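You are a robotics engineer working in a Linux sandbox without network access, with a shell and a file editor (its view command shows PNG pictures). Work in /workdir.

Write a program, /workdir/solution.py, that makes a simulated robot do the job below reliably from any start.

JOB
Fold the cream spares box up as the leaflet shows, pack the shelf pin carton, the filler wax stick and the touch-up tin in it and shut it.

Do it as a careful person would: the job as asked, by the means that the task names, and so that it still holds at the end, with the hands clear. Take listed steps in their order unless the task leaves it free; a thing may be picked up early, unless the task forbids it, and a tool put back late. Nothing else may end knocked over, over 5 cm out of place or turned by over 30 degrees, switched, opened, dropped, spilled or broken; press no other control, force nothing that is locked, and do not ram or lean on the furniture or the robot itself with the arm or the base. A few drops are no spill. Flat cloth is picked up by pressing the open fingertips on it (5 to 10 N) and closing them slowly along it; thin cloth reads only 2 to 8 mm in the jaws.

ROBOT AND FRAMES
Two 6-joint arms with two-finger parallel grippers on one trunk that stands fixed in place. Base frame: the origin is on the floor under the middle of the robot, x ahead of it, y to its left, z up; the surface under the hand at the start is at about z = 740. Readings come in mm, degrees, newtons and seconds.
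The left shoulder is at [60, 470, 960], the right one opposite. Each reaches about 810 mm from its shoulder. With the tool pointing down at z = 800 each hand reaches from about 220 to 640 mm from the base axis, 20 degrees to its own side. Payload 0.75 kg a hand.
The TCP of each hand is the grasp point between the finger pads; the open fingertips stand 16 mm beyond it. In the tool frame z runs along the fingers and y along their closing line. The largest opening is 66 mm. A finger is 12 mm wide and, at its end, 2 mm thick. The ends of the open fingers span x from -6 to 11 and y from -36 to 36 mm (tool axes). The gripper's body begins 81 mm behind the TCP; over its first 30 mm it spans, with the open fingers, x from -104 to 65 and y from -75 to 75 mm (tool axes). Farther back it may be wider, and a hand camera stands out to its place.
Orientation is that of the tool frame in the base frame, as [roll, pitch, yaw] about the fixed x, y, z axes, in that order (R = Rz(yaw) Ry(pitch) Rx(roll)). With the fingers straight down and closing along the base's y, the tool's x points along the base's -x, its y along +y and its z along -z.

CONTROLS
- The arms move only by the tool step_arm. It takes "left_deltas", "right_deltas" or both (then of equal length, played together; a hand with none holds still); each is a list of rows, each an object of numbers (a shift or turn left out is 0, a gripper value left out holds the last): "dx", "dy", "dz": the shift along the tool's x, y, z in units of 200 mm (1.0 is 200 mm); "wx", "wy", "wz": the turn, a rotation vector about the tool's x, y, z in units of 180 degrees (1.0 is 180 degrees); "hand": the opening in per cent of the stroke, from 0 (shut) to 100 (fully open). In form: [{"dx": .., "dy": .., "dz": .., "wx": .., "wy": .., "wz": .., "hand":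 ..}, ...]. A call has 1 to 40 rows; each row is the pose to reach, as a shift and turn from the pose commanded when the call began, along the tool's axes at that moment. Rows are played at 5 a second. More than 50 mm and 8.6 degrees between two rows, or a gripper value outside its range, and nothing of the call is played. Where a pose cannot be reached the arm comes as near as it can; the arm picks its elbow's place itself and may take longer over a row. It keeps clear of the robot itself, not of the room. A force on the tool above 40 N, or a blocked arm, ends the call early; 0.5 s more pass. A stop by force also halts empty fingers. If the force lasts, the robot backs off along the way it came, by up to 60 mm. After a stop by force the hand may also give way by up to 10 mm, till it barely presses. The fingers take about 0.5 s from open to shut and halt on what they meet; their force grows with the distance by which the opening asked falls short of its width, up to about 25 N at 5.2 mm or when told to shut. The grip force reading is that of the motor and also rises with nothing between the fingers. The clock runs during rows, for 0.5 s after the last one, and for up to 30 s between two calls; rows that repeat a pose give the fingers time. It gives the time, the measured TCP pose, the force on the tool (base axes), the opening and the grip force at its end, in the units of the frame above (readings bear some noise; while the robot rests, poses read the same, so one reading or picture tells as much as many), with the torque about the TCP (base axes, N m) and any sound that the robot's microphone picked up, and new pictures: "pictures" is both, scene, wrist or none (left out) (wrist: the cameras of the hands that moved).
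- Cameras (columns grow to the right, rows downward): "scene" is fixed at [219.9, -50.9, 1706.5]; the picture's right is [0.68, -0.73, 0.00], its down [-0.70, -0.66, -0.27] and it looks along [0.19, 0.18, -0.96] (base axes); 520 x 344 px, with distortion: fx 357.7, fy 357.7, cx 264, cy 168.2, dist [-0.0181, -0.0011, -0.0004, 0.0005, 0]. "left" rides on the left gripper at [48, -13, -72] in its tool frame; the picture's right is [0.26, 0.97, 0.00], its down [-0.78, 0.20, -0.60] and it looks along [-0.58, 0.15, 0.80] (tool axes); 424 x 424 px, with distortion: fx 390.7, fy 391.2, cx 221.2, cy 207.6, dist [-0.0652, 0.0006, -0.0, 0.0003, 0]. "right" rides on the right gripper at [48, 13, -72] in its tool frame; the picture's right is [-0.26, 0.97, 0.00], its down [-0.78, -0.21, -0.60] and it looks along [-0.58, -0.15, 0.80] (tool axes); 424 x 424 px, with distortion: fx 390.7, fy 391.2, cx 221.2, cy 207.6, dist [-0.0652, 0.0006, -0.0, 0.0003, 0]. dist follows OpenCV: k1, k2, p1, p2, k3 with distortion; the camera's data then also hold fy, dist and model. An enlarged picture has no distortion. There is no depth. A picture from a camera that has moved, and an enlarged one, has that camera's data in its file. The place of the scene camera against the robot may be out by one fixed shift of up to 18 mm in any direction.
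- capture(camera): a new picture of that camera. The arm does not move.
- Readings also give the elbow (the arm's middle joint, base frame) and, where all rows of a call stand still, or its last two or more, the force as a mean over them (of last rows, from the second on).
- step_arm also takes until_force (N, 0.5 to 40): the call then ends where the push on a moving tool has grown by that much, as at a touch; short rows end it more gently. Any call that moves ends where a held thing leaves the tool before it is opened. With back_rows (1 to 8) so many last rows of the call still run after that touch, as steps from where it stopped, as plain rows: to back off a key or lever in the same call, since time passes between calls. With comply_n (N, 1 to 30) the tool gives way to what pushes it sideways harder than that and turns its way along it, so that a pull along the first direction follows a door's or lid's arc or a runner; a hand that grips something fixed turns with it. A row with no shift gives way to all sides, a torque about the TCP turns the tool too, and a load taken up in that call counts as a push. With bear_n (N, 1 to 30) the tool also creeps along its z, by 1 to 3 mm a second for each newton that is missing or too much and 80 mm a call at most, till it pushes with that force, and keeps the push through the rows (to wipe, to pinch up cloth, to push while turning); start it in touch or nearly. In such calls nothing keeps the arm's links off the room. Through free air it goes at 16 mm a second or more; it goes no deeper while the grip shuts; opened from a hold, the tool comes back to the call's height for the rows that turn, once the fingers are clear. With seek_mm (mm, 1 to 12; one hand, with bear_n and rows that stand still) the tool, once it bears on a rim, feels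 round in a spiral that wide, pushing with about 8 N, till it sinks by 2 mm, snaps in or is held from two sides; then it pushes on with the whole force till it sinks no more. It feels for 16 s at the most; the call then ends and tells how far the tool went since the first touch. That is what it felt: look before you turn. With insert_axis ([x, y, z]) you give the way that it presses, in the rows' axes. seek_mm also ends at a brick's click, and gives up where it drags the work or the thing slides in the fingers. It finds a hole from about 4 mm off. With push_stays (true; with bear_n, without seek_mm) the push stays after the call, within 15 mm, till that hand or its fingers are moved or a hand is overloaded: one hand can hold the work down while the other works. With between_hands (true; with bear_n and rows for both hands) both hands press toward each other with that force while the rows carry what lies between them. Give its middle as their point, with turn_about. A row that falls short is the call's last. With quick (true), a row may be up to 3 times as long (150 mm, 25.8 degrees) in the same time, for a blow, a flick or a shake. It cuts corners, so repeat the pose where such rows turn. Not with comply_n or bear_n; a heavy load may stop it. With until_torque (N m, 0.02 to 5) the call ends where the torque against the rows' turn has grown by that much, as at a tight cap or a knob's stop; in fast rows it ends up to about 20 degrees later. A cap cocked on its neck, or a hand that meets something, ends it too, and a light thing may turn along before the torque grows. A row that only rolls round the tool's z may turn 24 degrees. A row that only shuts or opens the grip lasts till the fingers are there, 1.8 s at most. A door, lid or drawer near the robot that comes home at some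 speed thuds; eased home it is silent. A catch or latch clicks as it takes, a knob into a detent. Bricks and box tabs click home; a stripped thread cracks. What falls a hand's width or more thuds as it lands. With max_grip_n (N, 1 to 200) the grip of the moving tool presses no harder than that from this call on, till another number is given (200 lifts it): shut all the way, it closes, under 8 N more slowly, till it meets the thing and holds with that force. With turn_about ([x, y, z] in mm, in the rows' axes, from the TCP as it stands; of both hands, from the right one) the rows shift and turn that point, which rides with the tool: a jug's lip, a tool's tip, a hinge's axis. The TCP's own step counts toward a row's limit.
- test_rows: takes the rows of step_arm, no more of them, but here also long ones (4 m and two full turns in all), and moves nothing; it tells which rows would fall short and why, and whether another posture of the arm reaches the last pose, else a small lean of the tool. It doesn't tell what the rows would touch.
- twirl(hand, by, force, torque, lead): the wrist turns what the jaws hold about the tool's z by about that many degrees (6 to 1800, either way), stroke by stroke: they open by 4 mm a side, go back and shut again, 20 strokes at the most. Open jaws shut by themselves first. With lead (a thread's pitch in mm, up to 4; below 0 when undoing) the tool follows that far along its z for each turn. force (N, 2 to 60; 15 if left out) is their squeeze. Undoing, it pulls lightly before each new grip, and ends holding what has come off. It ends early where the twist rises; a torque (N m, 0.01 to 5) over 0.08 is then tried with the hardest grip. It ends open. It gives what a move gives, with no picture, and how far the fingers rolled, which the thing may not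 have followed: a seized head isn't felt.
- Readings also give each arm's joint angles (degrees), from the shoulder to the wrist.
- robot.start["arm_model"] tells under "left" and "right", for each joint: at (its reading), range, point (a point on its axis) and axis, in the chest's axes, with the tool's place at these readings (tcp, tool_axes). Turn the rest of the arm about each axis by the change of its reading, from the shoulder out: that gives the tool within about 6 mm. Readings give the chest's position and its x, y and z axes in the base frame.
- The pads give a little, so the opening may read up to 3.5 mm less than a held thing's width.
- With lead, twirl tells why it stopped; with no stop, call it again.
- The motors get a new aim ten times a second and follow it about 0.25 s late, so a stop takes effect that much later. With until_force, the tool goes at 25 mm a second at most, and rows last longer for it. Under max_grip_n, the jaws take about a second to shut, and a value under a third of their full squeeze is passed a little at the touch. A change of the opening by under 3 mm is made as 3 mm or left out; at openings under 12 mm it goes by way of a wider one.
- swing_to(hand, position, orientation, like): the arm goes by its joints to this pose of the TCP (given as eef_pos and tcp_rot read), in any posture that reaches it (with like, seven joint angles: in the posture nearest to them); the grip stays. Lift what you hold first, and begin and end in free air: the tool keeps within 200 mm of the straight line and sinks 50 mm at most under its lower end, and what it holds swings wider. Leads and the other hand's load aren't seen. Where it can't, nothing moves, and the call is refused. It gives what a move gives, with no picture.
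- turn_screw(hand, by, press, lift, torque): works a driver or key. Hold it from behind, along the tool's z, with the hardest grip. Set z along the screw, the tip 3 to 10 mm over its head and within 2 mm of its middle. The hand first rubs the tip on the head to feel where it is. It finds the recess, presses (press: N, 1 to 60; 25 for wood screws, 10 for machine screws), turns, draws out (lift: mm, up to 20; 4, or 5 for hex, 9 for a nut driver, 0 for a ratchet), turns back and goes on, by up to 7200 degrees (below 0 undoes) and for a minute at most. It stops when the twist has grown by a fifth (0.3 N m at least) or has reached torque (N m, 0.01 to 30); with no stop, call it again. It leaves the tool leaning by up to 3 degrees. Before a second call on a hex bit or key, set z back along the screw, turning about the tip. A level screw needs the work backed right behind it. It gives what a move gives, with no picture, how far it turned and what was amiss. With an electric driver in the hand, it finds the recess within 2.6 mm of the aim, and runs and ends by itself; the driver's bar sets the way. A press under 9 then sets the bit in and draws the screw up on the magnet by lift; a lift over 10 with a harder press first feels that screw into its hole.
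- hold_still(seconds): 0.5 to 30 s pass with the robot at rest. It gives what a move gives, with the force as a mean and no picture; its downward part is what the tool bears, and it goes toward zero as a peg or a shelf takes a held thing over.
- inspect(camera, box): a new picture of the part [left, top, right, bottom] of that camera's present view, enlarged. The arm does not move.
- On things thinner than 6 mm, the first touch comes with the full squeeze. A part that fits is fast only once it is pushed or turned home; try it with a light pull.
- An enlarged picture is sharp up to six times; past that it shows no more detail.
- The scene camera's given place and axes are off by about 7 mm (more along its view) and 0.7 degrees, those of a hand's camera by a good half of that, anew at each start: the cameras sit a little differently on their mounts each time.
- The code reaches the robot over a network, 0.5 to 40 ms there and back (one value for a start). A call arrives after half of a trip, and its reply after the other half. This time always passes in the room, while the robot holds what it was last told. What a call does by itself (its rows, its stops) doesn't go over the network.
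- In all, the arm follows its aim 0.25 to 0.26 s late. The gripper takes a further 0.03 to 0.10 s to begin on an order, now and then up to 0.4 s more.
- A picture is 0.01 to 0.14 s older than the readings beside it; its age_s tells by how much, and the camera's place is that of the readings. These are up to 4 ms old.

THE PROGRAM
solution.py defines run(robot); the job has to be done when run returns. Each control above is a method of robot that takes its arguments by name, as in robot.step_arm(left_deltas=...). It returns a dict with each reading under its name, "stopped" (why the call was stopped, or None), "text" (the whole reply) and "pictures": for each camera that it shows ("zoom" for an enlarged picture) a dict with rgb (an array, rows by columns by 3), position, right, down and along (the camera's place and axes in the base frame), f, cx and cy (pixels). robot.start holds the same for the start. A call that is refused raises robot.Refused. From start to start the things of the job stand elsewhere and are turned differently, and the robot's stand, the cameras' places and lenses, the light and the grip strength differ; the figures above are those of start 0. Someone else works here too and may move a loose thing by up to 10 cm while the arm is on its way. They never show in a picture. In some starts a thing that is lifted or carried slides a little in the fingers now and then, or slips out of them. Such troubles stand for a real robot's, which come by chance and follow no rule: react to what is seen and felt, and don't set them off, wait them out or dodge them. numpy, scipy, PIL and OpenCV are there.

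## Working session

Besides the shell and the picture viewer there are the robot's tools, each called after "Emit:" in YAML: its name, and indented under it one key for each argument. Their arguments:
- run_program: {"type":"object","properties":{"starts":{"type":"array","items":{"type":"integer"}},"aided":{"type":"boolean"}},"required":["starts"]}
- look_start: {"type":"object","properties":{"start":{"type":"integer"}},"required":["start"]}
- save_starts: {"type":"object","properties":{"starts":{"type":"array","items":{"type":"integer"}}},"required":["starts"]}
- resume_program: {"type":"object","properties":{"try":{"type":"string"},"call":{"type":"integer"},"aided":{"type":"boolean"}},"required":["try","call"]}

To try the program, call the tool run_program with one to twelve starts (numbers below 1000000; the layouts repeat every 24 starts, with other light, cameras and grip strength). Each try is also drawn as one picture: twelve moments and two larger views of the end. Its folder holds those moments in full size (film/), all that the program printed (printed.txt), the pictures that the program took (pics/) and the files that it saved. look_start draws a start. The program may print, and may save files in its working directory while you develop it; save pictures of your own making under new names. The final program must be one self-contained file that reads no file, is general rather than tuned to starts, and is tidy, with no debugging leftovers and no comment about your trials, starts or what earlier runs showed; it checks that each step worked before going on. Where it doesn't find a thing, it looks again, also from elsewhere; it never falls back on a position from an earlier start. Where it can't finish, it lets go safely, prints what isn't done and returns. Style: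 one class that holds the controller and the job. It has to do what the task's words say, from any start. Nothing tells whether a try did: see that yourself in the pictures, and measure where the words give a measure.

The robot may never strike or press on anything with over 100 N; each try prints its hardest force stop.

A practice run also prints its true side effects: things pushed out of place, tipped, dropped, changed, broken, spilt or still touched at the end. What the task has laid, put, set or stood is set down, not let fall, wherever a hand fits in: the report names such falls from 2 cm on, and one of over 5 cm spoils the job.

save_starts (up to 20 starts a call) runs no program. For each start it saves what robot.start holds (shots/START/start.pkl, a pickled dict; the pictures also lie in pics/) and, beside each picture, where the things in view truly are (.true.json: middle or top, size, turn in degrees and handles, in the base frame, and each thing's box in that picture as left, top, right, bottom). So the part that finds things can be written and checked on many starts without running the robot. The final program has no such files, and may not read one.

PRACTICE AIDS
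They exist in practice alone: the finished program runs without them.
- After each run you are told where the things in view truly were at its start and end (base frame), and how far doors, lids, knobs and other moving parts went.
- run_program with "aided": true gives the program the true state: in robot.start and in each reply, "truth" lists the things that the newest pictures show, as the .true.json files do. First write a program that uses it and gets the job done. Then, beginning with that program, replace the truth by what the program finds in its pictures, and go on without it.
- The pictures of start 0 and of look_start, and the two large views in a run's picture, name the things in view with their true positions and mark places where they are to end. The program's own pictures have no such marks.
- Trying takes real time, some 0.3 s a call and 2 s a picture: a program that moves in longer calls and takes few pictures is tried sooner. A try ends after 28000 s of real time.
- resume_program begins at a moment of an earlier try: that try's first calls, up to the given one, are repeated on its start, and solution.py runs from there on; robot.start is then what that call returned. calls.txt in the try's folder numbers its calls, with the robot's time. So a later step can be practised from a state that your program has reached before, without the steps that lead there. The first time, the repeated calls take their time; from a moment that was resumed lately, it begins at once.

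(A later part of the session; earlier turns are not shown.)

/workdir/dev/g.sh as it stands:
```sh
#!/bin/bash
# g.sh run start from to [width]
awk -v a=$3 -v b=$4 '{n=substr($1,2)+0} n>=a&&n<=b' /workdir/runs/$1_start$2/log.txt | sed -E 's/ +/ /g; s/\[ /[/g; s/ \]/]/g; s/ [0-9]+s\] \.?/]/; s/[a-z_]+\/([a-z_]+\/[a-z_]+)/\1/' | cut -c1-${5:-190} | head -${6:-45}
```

```bash
cd /workdir; dev/g.sh 052 19 33 50 130 | grep -v withdraw; echo; dev/g.sh 052 14 484 500 130| grep -v withdraw; echo; dev/g.sh 052 1 638 654 130| grep -v "withdraw\|let_go"; grep -h -B1 "DONE 1[678] pack" runs/052_*/log.txt | grep thing | cut -d' ' -f3- | sort; grep -h "drag_blank .*BOXMOVE" runs/052_start{1,20}/log.txt | sed -E 's/.*BOXMOVE//'
```

```text
[35]thing shelf pin carton [-390.7 -58.8 0.] 116.35 tilt 0
[35]DO move aside the shelf pin carton 1
[37] transfer/hover l [-383.4 -74.4 80.3] e [-1.1 1.2 0.3] F [0 2 2] w 66.0
[39] set_aside/transfer l [-389.4 -59.3 30.8] e [1.3 -0.5 0.1] F [1 0 2] w 66.0
[40] set_aside/transfer l [-390.9 -59.1 5.2] e [-0.3 -0.3 -0.6] F [1 -1 2] w 66.0
[41] set_aside/transfer l [-391. -57.7 4.7] e [-0.3 1.1 -1.1] F [0 1 2] w 0.0
[41]! FAIL Failed('the fingers missed the shelf pin carton') ['set_aside:820', 'transfer:777']
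[42] let_go l [-391. -57.7 4.7] e [-0.3 1.1 -1.1] F [0 0 1] w 0.0
[43] let_go l [-391. -57.7 4.7] e [-0.3 1.1 -1.1] F [1 1 1] w 25.9
[47] let_go r [183.7 29.5 230.9] e [2.4 -0. 0.2] F [2 -4 -2] w 66.0
[48] let_go r [183.7 29.5 230.9] e [2.4 -0. 0.2] F [3 -4 -2] w 66.0
[50]thing shelf pin carton [-378.8 -110. 0.] 116.35 tilt 0
[50]DO move aside the shelf pin carton 2

[484]DONE 16 pack the shelf pin carton x 1 box [351.7 -0.1] -92.4
[486]thing filler wax stick [-300.5 283.6 0.] -20.86 tilt 0
[486]DO pack the filler wax stick 1
[488] transfer/hover l [-283.7 277.1 79.2] e [-1.9 0.6 -0.8] F [0 1 1] w 66.0
[490] set_aside/transfer l [-300.9 283.8 32.4] e [-0.4 0.2 -1.3] F [0 1 2] w 44.0
[491] set_aside/transfer l [-300.7 283. 8.3] e [-0.2 -0.7 -0.3] F [0 0 2] w 44.0
[492] set_aside/transfer l [-301.6 280.7 4.3] e [-1.1 -2.9 -4.3] F [-2 -8 3] w 20.1
[493] set_aside/transfer l [-301.9 284.1 88.8] e [-1.4 0.5 0.2] F [1 1 -4] w 20.1
[494] transfer/travel l [-344.5 84.8 88.4] e [-0.6 0.9 -0.5] F [2 8 -3] w 19.8
[495] set_aside/transfer l [-344.5 83.4 18.] e [-0.7 -0.5 1.1] F [0 1 1] w 19.8
[496] set_aside/transfer l [-344.6 83. 7.3] e [-0.7 -0.9 -0.6] F [0 -1 2] w 19.8
[497] set_aside/transfer l [-344.6 82.8 6.2] e [-0.7 -1.1 -1.7] F [-1 -2 2] w 23.9
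[498] set_aside/transfer l [-345. 81.8 27.4] e [-1.1 -2.1 -0.5] F [0 1 -5] w 23.9

[639] pack/transfer l [-424.3 117.2 30.5] e [-0.1 0.2 -0.] F [1 1 2] w 43.9
[640] pack/transfer l [-424.5 116.5 5.2] e [-0.4 -0.5 -0.4] F [1 -1 2] w 43.9
[641] pack/transfer l [-424.1 115.4 3.6] e [0.1 -1.5 -2.] F [1 -2 2] w 19.4
[642]! STOPPED pack/transfer stopped in row 4 (left hand): the held thing left the tool; the commanded pose is now the measured on
[642] pack/transfer l [-424.2 117.8 87.2] e [0. -0. 0.] F [0 2 0] w 0.0
[642]! FAIL Failed('the thing slipped out of the fingers') ['pack:831', 'transfer:781', 'move:560', 'play:42', 'play:543']
[651]thing filler wax stick [-433.8 129.5 0.] -9.23 tilt 0
[651]DO pack the filler wax stick 2
[653] transfer/hover l [-412.7 126.5 80.] e [2.3 0. -0.] F [0 1 2] w 66.0
thing filler wax stick [-3.   5.3  3. ] -89.69 tilt 0
thing filler wax stick [-3.8  3.5  3. ] 90.14 tilt 0
thing filler wax stick [-4.3  5.1  3. ] 90.77 tilt 0
thing filler wax stick [-4.4  4.6  3. ] -90.08 tilt 0
thing filler wax stick [-5.8  3.8  3. ] 90.45 tilt 0
thing shelf pin carton [-44.4   3.    3. ] 89.92 tilt 0
thing shelf pin carton [-45.8   1.    3. ] 88.45 tilt 0
thing shelf pin carton [-46.2   2.1   3. ] 89.77 tilt 0
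thing shelf pin carton [-47.    3.1   3. ] -89.69 tilt 0
thing shelf pin carton [-47.8   1.9   3. ] 90.14 tilt 0
thing touch-up tin [36.   4.5  3. ] 121.31 tilt 0
thing touch-up tin [36.2  4.   3. ] -179.86 tilt 0
thing touch-up tin [37.7  7.2  3. ] 90.77 tilt 0
thing touch-up tin [38.3  2.6  3. ] -89.55 tilt 0
thing touch-up tin [42.6  4.4  3. ] 92.92 tilt 0
 [ 50.2 -49.2] 21.9 tilt 0
 [11.7 -9.1] 7.56 tilt 0
 [2.2 0.3] 0.88 tilt 0
 [ 2.4 -3.2] 2.29 tilt 0
 [-17.   38.5] 22.98 tilt 0
 [1.1 1.3] 0.51 tilt 0
 [3.  0.6] 2.51 tilt 0
 [1.6 0.6] 0.69 tilt 0
```

```bash
cd /workdir && ls -la . dev dev/parts && wc -l dev/parts/* dev/harness.py
```

```text
.:
total 44
drwxr-xr-x  8 agent agent 4096 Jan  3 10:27 .
drwxr-xr-x 22 root  root  4096 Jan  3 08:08 ..
drwxr-xr-x  5 agent agent 4096 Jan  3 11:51 dev
drwxr-xr-x  2 agent agent 4096 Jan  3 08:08 pics
drwxr-xr-x 79 agent agent 4096 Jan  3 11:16 runs
drwxr-xr-x 26 agent agent 4096 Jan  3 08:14 shots
-rw-r--r--  1 agent agent  108 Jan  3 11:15 solution.py
drwxr-xr-x  3 agent agent 4096 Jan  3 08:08 start0
drwxr-xr-x  2 agent agent 4096 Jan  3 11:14 tmp

dev:
total 132
drwxr-xr-x 5 agent agent  4096 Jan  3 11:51 .
drwxr-xr-x 8 agent agent  4096 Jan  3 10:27 ..
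drwxr-xr-x 2 agent agent  4096 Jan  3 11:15 __pycache__
-rwxr-xr-x 1 agent agent    88 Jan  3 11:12 build.sh
-rw-r--r-- 1 agent agent   652 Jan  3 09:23 cl.py
-rw-r--r-- 1 agent agent  2410 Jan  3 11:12 clear.py
-rw-r--r-- 1 agent agent  3349 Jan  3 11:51 dry.py
-rwxr-xr-x 1 agent agent   265 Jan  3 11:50 g.sh
-rw-r--r-- 1 agent agent  6822 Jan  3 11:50 harness.py
-rw-r--r-- 1 agent agent 58651 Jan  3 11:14 job.py
-rwxr-xr-x 1 agent agent   172 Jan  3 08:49 l.sh
-rw-r--r-- 1 agent agent  7671 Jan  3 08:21 lib.py
-rw-r--r-- 1 agent agent  1042 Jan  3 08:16 mont.py
-rw-r--r-- 1 agent agent   250 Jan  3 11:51 mv.py
drwxr-xr-x 2 agent agent  4096 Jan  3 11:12 old
-rw-r--r-- 1 agent agent  1001 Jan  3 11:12 opt.py
drwxr-xr-x 2 agent agent  4096 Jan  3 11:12 parts

dev/parts:
total 80
drwxr-xr-x 2 agent agent  4096 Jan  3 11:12 .
drwxr-xr-x 5 agent agent  4096 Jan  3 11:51 ..
-rw-r--r-- 1 agent agent  7276 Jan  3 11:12 1_arm.py
-rw-r--r-- 1 agent agent  6508 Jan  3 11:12 2_box.py
-rw-r--r-- 1 agent agent  5494 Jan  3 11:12 3_pictures.py
-rw-r--r-- 1 agent agent  9222 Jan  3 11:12 4_control.py
-rw-r--r-- 1 agent agent  6159 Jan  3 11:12 5_sight.py
-rw-r--r-- 1 agent agent  5880 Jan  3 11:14 6_things.py
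-rw-r--r-- 1 agent agent 15518 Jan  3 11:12 7_fold.py
-rw-r--r-- 1 agent agent  2594 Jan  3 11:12 8_run.py
  194 dev/parts/1_arm.py
  143 dev/parts/2_box.py
  105 dev/parts/3_pictures.py
  185 dev/parts/4_control.py
  108 dev/parts/5_sight.py
  101 dev/parts/6_things.py
  310 dev/parts/7_fold.py
   60 dev/parts/8_run.py
   93 dev/harness.py
 1299 total
```

```bash
cd /workdir && cat dev/parts/1_arm.py dev/parts/2_box.py dev/parts/3_pictures.py
```

```text
import re
from contextlib import contextmanager
from functools import partial
from itertools import product

import cv2
import numpy as np
from scipy.ndimage import map_coordinates
from scipy.optimize import least_squares
from scipy.spatial import cKDTree
from scipy.spatial.transform import Rotation

inv = np.linalg.inv
norm = np.linalg.norm
SIDE = {"left": -1, "right": 1}
OTHER = {"left": "right", "right": "left"}
TABLE = 740.0
CARD = 2.8
X, Y, Z = np.eye(3)


def vec(*values):
    return np.array(values, float)


def unit(v):
    return np.asarray(v, float) / norm(v)


def turn(axis, degrees):
    x, y, z = unit(axis)
    k = np.array([[0, -z, y], [z, 0, -x], [-y, x, 0]])
    a = np.radians(degrees)
    return np.eye(3) + np.sin(a) * k + (1 - np.cos(a)) * k @ k


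def rotvec(matrix):
    return Rotation.from_matrix(matrix).as_rotvec(degrees=True)


def axes(z, x):
    """The rotation with this z axis whose x axis lies nearest to x."""
    z = unit(z)
    x = unit(np.asarray(x, float) - z * np.dot(x, z))
    return np.c_[x, np.cross(z, x), z]


def pose(position=(0, 0, 0), rotation=np.eye(3)):
    t = np.eye(4)
    t[:3, :3], t[:3, 3] = rotation, position
    return t


def apply(t, points):
    return np.asarray(points, float) @ t[:3, :3].T + t[:3, 3]


def nudge(t, step):
    """t shifted (mm) and turned (degrees) in its own axes."""
    return t @ pose(step[:3], Rotation.from_rotvec(step[3:], degrees=True).as_matrix())


def blend(a, b, share):
    spin = Rotation.from_rotvec(share * rotvec(a[:3, :3].T @ b[:3, :3]), degrees=True)
    return pose(a[:3, 3] + share * (b[:3, 3] - a[:3, 3]), a[:3, :3] @ spin.as_matrix())


def lattice(low, high, step):
    lines = [np.linspace(a, b, int(np.ceil((b - a) / step)) + 1) for a, b in zip(low, high)]
    return np.stack(np.meshgrid(*lines), -1).reshape(-1, 3)


def within(outline, points):
    """Which points lie inside the polygon, seen along z."""
    a, b, p = outline[:, None, :2], np.roll(outline, -1, 0)[:, None, :2], points[None, :, :2]
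    spans = (a[..., 1] > p[..., 1]) != (b[..., 1] > p[..., 1])
    crossing = a[..., 0] + (p[..., 1] - a[..., 1]) * (b[..., 0] - a[..., 0]) / (b[..., 1] - a[..., 1] + 1e-9)
    return (spans & (p[..., 0] < crossing)).sum(0) % 2 == 1


# ---- arm
TIP = pose((2.95, 0, 16.5))
FLANGE = np.array([[0, 0, 1], [0, 1, 0], [-1, 0, 0.0]])
UPPER, FORE, HAND = vec(59.55, 0, 300), 300.0, 199.7
JOINT_LOW = vec(-175, -104, 2, -175, -105, -175)
JOINT_HIGH = vec(175, 70, 178, 175, 126, 175)
SAG = vec(0, 0.16, 0.18, 0.9, 0.55, 0)
STICTION = vec(0.24, 0.1, 0.16, 0.12, 0.14, 0.33)
LOAD_STICTION = vec(0, 0.095, 0.085, 0, 0, 0)
SOFTNESS = vec(0.67, 0.235, 0.225, 0.8, 0.62, 4.0)


def shoulder(hand):
    return vec(60, -470 * SIDE[hand], 960)


def linkage(hand, joints):
    """The TCP's pose, and a point and the axis of each joint."""
    g = SIDE[hand]
    s = shoulder(hand)
    r1 = turn(Z, g * joints[0])
    r2 = r1 @ turn(Y, joints[1])
    r3 = r2 @ turn(Y, joints[2] - 90)
    r4 = r3 @ turn(X, g * joints[3])
    r5 = r4 @ turn(Y, joints[4])
    r6 = r5 @ turn(X, g * joints[5])
    elbow = s + r2 @ UPPER
    wrist = elbow + FORE * r3[:, 0]
    return (pose(wrist + HAND * r6[:, 0], r6 @ FLANGE),
            np.array([s, s, elbow, wrist, wrist, wrist]),
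            np.array([g * Z, r1[:, 1], r1[:, 1], g * r3[:, 0], r4[:, 1], g * r5[:, 0]]))


def forward(hand, joints):
    return linkage(hand, joints)[0]


def stretch(hand, tcp):
    return norm(tcp[:3, 3] - HAND * tcp[:3, 2] - shoulder(hand))


def solve(hand, tcp, near=None):
    """Joint angles for a TCP pose: the wrist posture nearest to near, else bent forward."""
    g = SIDE[hand]
    w = tcp[:3, 3] - HAND * tcp[:3, 2] - shoulder(hand)
    upper, crank = norm(UPPER), np.arctan2(UPPER[0], UPPER[2])
    bend = np.arccos(np.clip((w @ w - upper ** 2 - FORE ** 2) / (2 * upper * FORE), -1, 1))
    lean = np.arctan2(norm(w[:2]), w[2]) - np.arctan2(FORE * np.sin(bend), upper + FORE * np.cos(bend))
    q1, q2, q3 = np.degrees([np.arctan2(w[1], w[0]), lean - crank, bend + crank])
    m = (turn(Z, q1) @ turn(Y, q2 + q3 - 90)).T @ tcp[:3, :3] @ FLANGE.T
    options = [np.r_[g * q1, q2, q3, np.degrees([g * np.arctan2(f * m[1, 0], -f * m[2, 0]),
                                                 f * np.arccos(np.clip(m[0, 0], -1, 1)),
                                                 g * np.arctan2(f * m[0, 1], f * m[0, 2])])] for f in (1, -1)]
    if near is None:
        return options[0]
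    return min(options, key=lambda q: norm((q - near + 180) % 360 - 180))


def weight_torque(hand, joints):
    """The torque that the arm's own weight puts on each joint."""
    tcp, points, joint_axes = linkage(hand, joints)
    torque = np.zeros(6)
    for mass, centre, count in ((0.75, apply(tcp, (-12, 0, -125)), 6), (0.75, (points[2] + points[3]) / 2, 3),
                                (0.8, 0.3 * points[1] + 0.7 * points[2], 2)):
        torque[:count] += (joint_axes * np.cross(centre - points, -9.81e-3 * mass * Z)).sum(1)[:count]
    return torque


def point(heading, elevation, roll=0.0):
    """Tool axes: fingers pointing along heading (degrees from u) and down by elevation; at roll 0 the camera is underneath."""
    return turn(Z, heading) @ turn(Y, elevation - 90) @ axes(-Z, -X) @ turn(Z, roll)


def lean(hand, heading, elevation, roll=0.0):
    """Tool axes as point gives them for the left hand, mirrored for the right."""
    return point(heading, elevation, roll) if hand == "left" else point(180 - heading, elevation, -roll)


def delta(step, opening):
    values = np.r_[step[:3, 3] / 200, rotvec(step[:3, :3]) / 180, np.clip(opening / 0.66, 0, 100)]
    return dict(zip(("dx", "dy", "dz", "wx", "wy", "wz", "hand"), values.tolist()))


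def finger_corner(opening, finger, depth, across, outer):
    """A point on one of a finger's four long edges, depth mm behind its end, in the tool frame."""
    return vec(2.95 + across * (5.1 + 0.264 * depth),
               finger * (opening / 2 + 0.16 + (1.1 + 0.225 * depth if outer else 0.052 * depth)), 16.5 - depth)


def finger_edges(opening):
    rows = []
    for finger in (-1, 1):
        for across, outer, dark in ((-1, False, X), (1, True, -finger * Y)):
            for depth in np.linspace(2, 22, 8):
                point = finger_corner(opening, finger, depth, across, outer)
                rows.append([point, unit(finger_corner(opening, finger, 0, across, outer) - point), dark])
        rows += [[finger_corner(opening, finger, 0, across, False), X, -Z] for across in np.linspace(-0.7, 0.7, 5)]
    return np.array(rows)


def finger_points(opening, depths=(0, 1, 2, 3)):
    """Points on the edges of both fingers at these depths behind their ends, from the fingertips' frame."""
    return np.array([finger_corner(opening + 1.0 * outer, finger, depth, across, outer) - TIP[:3, 3]
                     for finger in (-1, 1) for across in (-1, 1) for outer in (0, 1) for depth in depths])


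def standing(place, rotation, opening=0.0):
    """The fingertip pose whose lowest point is as high as place."""
    return pose(place - Z * (finger_points(opening) @ rotation[2]).min(), rotation)


GRIPPER_BODY = np.vstack([lattice((-21, -75, -128), (15, 75, -97), 12), lattice((-107, -28, -142), (62, 28, -92), 12)])


# ---- blank
HALF_OUTLINE = [
    (5.5, -106), (9, -109.5), (10.7, -115), (91, -115), (91, -113.3), (115.5, -111.5), (140.3, -97.5), (140.3, -61),
    (136.5, -57.5), (136.5, -55.6), (155.5, -55.6), (155.5, -51.6), (220.7, -48.4), (220.7, -38.7), (223.7, -37),
    (223.7, -19.7), (220.7, -18), (220.7, 18), (223.7, 19.7), (223.7, 37), (220.7, 38.7), (220.7, 48.4), (155.5, 51.6),
    (155.5, 55.6), (136.5, 55.6), (136.5, 57.5), (140.3, 61), (140.3, 97.5), (115.5, 111.5), (91, 113.3), (91, 119.5),
    (100, 123.5), (108, 129.5), (116.5, 138), (125, 149), (134.4, 162.5), (134.4, 195.3), (83, 213.5), (83, 220.3),
    (77.8, 220.3), (77.8, 253), (76.5, 261), (71.5, 269), (64, 273.8), (56, 275.2)]
OUTLINE = np.array(HALF_OUTLINE + [(-u, v) for u, v in HALF_OUTLINE[::-1]])
SLOTS = [np.array([(u - 2.3, v - 11.3), (u - 2.3, v + 11.3), (u + 2.3, v + 11.3), (u + 2.3, v - 11.3)])
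         for u in (-87, 87) for v in (-28.3, 28.3)]


def edge_samples(polygons, height, step=3.0):
    """Rows of (point, tangent, direction toward the dark side) along the polygons' longer edges."""
    rows = []
    for polygon in polygons:
        for a, b in zip(polygon, np.roll(polygon, -1, 0)):
            length = norm(b - a)
            if length < 7 or abs(a[0]) > 222:
                continue
            t = (b - a) / length
            count = max(int((length - 2) / step), 1)
            for s in 1.5 + (np.arange(count) + 0.5) / count * (length - 3):
                rows.append([[*(a + s * t), height], [*t, 0], [t[1], -t[0], 0]])
    return np.array(rows)


BLANK_EDGES = edge_samples([OUTLINE] + SLOTS, CARD)


def flap(parent, hinge, heading, outline):
    """A panel: its parent, its frame when flat (x away from the crease, z inward) and its outline in that frame."""
    frame = pose((*hinge, CARD / 2), turn(Z, heading))
    corners = apply(inv(frame), [(u, v, CARD / 2) for u, v in outline])
    return parent, frame, corners if cv2.contourArea(corners[:, :2].astype(np.float32), True) > 0 else corners[::-1]


def mirrored(half):
    return half + [(-u, v) for u, v in half[::-1]]


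def build_panels():
    panels = {
        "base": flap(None, (0, 0), 0, mirrored([(93.3, -54), (93.3, 54)])),
        "front wall": flap("base", (0, -54), -90, mirrored([(5.5, -106), (10.7, -115), (89.9, -115), (89.9, -54)])),
        "back wall": flap("base", (0, 54), 90, mirrored([(89.9, 54), (89.9, 115)])),
        "lid": flap("back wall", (0, 115), 90, mirrored([(82, 115), (82, 219.4)])),
        "tuck flap": flap("lid", (0, 219.4), 90,
                          mirrored([(77.8, 219.4), (77.8, 253), (76.5, 261), (71.5, 269), (64, 273.8), (56, 275.2)]))}
    ear = [(89.9, 57.5), (136.5, 57.5), (140.3, 61), (140.3, 97.5), (115.5, 111.5), (89.9, 113.3)]
    wing = [(82, 117), (91, 119.5), (100, 123.5), (108, 129.5), (116.5, 138), (125, 149), (134.4, 162.5),
            (134.4, 195.3), (82, 213.8)]
    for side, g in SIDE.items():
        for name, parent, hinge, outline in (
                ("front ear", "front wall", (89.9, -54), [(u, -v) for u, v in ear]),
                ("back ear", "back wall", (89.9, 54), ear),
                ("lid wing", "lid", (82, 179), wing),
                ("outer wall", "base", (93.3, 0), [(93.3, -55.6), (154.25, -55.6), (154.25, 55.6), (93.3, 55.6)]),
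                ("wall top", side + " outer wall", (154.25, 0),
                 [(154.25, -51.6), (161.15, -51.4), (161.15, 51.4), (154.25, 51.6)]),
                ("inner wall", side + " wall top", (161.15, 0),
                 [(161.15, -51.4), (220.7, -48.4), (220.7, 48.4), (161.15, 51.4)])):
            panels[f"{side} {name}"] = flap(parent, (g * hinge[0], hinge[1]), 90 - 90 * g,
                                            [(g * u, v) for u, v in outline])
    return panels


PANELS = build_panels()


def panel_pose(name, angles):
    """A panel's frame in the box's frame, with the creases bent by these angles."""
    parent, flat, _ = PANELS[name]
    if parent is None:
        return flat
    return panel_pose(parent, angles) @ inv(PANELS[parent][1]) @ flat @ pose(rotation=turn(-Y, angles.get(name, 0)))


def panel_length(name):
    return PANELS[name][2][:, 0].max()


def touch(edge, rotation, overlap=8.0, face=-1, opening=0.0):
    """The fingertip pose that meets a panel's outer (-1) or inner (1) face, reaching overlap mm past its edge."""
    points = finger_points(opening, (0, overlap))
    local = points @ rotation.T @ edge[:3, :3]
    gap = face * local[:, 2]
    out = np.average(local[:, 0] + points[:, 2], weights=np.exp(gap.min() - gap)) + overlap
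    return pose(apply(edge, (-out, 0, face * (CARD / 2 - gap.min()))), rotation)


def rim(name, along=0.0, angles=None):
    """The frame of a point on a panel's free edge, as a function of its crease's angle."""
    return lambda angle: panel_pose(name, {**(angles or {}), name: angle}) @ pose((panel_length(name), along, 0))


def crease_force(name, angle, lever):
    """About how hard a flap pushes back, lever mm from its crease, while it is being folded."""
    outline = PANELS[name][2]
    return np.ptp(outline[outline[:, 0] < 1, 1]) * (1.3 * np.tanh(angle / 10) + 0.005 * angle) / lever


def side_angles(side, outer, rolled):
    """A side's three creases, with the two at its top sharing the angle rolled."""
    return {side + " outer wall": outer, side + " wall top": rolled / 2, side + " inner wall": rolled / 2}


TRAY = {"front wall": 89, "back wall": 89,
        **{f"{side} {name}": 90 for side in SIDE for name in ("front ear", "back ear", "outer wall", "wall top", "inner wall")}}


def panel_points(name):
    outline = PANELS[name][2]
    points = lattice(outline.min(0) + vec(0.1, 0.1, 0), outline.max(0) - vec(0.1, 0.1, 0), 5)
    return points[within(outline, points)]


def square(x):
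    """The box's frame when it lies square, x mm ahead of the robot."""
    return pose((x, 0, TABLE), turn(Z, -90))


FLAT_X, FRONT_X, TRAY_X = 296, 412, 350
GATE = 270

# ---- things to pack: size, and place across the box
THINGS = {"shelf pin carton": (vec(62, 40, 18), -44), "filler wax stick": (vec(72, 20, 17), -4),
          "touch-up tin": (vec(49, 49, 20), 40)}


def is_round(name):
    return THINGS[name][0][0] == THINGS[name][0][1]


def thing_points(name):
    size = THINGS[name][0]
    points = lattice(size * vec(-0.5, -0.5, 0), size * vec(0.5, 0.5, 1), 5)
    if is_round(name):
        points[:, :2] /= np.maximum(2 * norm(points[:, :2], axis=1, keepdims=True) / size[0], 1)
    return points


# ---- pictures
def camera_pose(picture):
    return pose(picture["position"], axes(picture["along"], picture["right"]))


def project(picture, camera, points):
    local = apply(inv(camera), points)
    depth = np.maximum(local[..., 2], 1.0)
    x, y = local[..., 0] / depth, local[..., 1] / depth
    if "dist" in picture:
        k1, k2, p1, p2, _ = picture["dist"]
        r = np.minimum(x * x + y * y, 1.5)
        gain = 1 + k1 * r + k2 * r * r
        xy, xx, yy = np.clip([x * y, x * x, y * y], -1.5, 1.5)
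        x, y = x * gain + 2 * p1 * xy + p2 * (r + 2 * xx), y * gain + p1 * (r + 2 * yy) + 2 * p2 * xy
    return np.stack([picture["f"] * x + picture["cx"], picture.get("fy", picture["f"]) * y + picture["cy"]], -1)


def sample(image, pixels, **options):
    return map_coordinates(image, [pixels[..., 1], pixels[..., 0]], **{"order": 1, "mode": "nearest", **options})


def grey(picture, blur=0.8):
    return cv2.GaussianBlur(picture["rgb"][..., 1].astype(np.float32), (0, 0), blur)


def split_level(values):
    """Otsu's threshold, and the contrast between its two classes."""
    level, _ = cv2.threshold(values.astype(np.uint8).reshape(-1, 1), 0, 255, cv2.THRESH_OTSU)
    bright = values > level + 1
    if bright.all() or not bright.any():
        return level, 0.0
    return level, values[bright].mean() - values[~bright].mean()


def find_edges(picture, image, camera, edges, reach, least, hidden=None):
    """For each edge sample: the nearest strong bright-to-dark step, its normal and whether there is one."""
    at = project(picture, camera, edges[:, 0])
    along = project(picture, camera, edges[:, 0] + 0.2 * edges[:, 1]) - at
    normal = np.c_[-along[:, 1], along[:, 0]] / (norm(along, axis=1)[:, None] + 1e-9)
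    normal *= np.sign(((project(picture, camera, edges[:, 0] + 0.2 * edges[:, 2]) - at) * normal).sum(1))[:, None]
    offsets = np.arange(-reach - 1.5, reach + 1.51, 0.5)
    lines = at[:, None] + offsets[None, :, None] * normal[:, None]
    values = sample(image, lines)
    drop, offsets = values[:, :-2] - values[:, 2:], offsets[1:-1]
    hidden = np.zeros(image.shape, np.uint8) if hidden is None else hidden.astype(np.uint8)
    usable = np.where(sample(hidden, lines, order=0, mode="constant", cval=1)[:, 1:-1] > 0, 0, drop)
    row = np.arange(len(edges))
    k = np.clip((usable * (1 - 0.5 * abs(offsets) / (reach + 1))).argmax(1), 2, len(offsets) - 3)
    k += np.stack([drop[row, k - 1], drop[row, k], drop[row, k + 1]], 1).argmax(1) - 1
    a, b, c = drop[row, k - 1], drop[row, k], drop[row, k + 1]
    shift = offsets[k] + 0.5 * np.clip(0.5 * (a - c) / (a - 2 * b + c - 1e-6), -1, 1)
    inside = (at > 3).all(1) & (at < np.array(image.shape[::-1]) - 4).all(1)
    return at + shift[:, None] * normal, normal, inside & (usable[row, k] > least) & (b >= a) & (b >= c)


def refine_camera(picture, camera, edges, hidden, reaches):
    """Camera pose fitted to the edges, its information matrix, and how many and what share of them agree."""
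    image = grey(picture)
    _, contrast = split_level(image[~hidden])
    information, error = np.zeros((6, 6)), np.zeros(0)
    for reach in reaches:
        target, normal, ok = find_edges(picture, image, camera, edges, reach, 0.12 * contrast, hidden)
        if ok.sum() < 20:
            return camera, information, 0, 0.0

        def misfit(c):
            return ((project(picture, c, edges[ok, 0]) - target[ok]) * normal[ok]).sum(1)

        for i in range(4):
            error = misfit(camera)
            slope = np.stack([(misfit(nudge(camera, 0.01 * e)) - error) / 0.01 for e in np.eye(6)], 1)
            weight = 1 / (1 + (error / max(reach / (3 + 2 * i), 0.4)) ** 2)
            information = slope.T @ (slope * weight[:, None])
            camera = nudge(camera, -np.linalg.solve(information + 0.02 * np.eye(6), slope.T @ (weight * error)))
    return camera, information, int((abs(error) < 1).sum()), float((abs(error) < 1).mean())


def aim_camera(picture, camera, hidden):
    """The camera turned so that the flat blank's shape covers what is bright in the picture."""
    image = grey(picture)
    level, _ = split_level(image[~hidden])
    seen = np.where(hidden, 0, np.where(image > level, 1, -1)).astype(np.float32)
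    seen = cv2.resize(seen, None, fx=0.25, fy=0.25, interpolation=cv2.INTER_AREA)
    margin, best = 24, -np.inf
    outline = edge_samples([OUTLINE], CARD)[:, 0]
    for _ in range(2):
        for rolled in [nudge(camera, vec(0, 0, 0, 0, 0, roll)) for roll in (-6, -3, 0, 3, 6)]:
            shape = -np.ones(np.add(seen.shape, 2 * margin), np.float32)
            pixels = np.clip(project(picture, rolled, outline) / 4 + margin, -2000, 2000)
            cv2.fillPoly(shape, [pixels.round().astype(np.int32)], 1)
            _, score, _, at = cv2.minMaxLoc(cv2.matchTemplate(shape, seen, cv2.TM_CCORR))
            if score > best:
                pan, tilt = np.degrees(4 * (np.array(at) - margin) / picture["f"])
                best, camera = score, nudge(rolled, vec(0, 0, 0, -tilt, pan, 0))
    return camera


def top_view(picture, camera, frame, low, high, step):
    """The picture laid out on the xy plane of frame: rows run along its y, columns along its x."""
    x, y = np.meshgrid(np.arange(low[0], high[0], step), np.arange(low[1], high[1], step))
    pixels = project(picture, camera, apply(frame, np.stack([x, y, 0 * x], -1))).astype(np.float32)
    return cv2.remap(picture["rgb"], pixels[..., 0], pixels[..., 1], cv2.INTER_LINEAR)
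```

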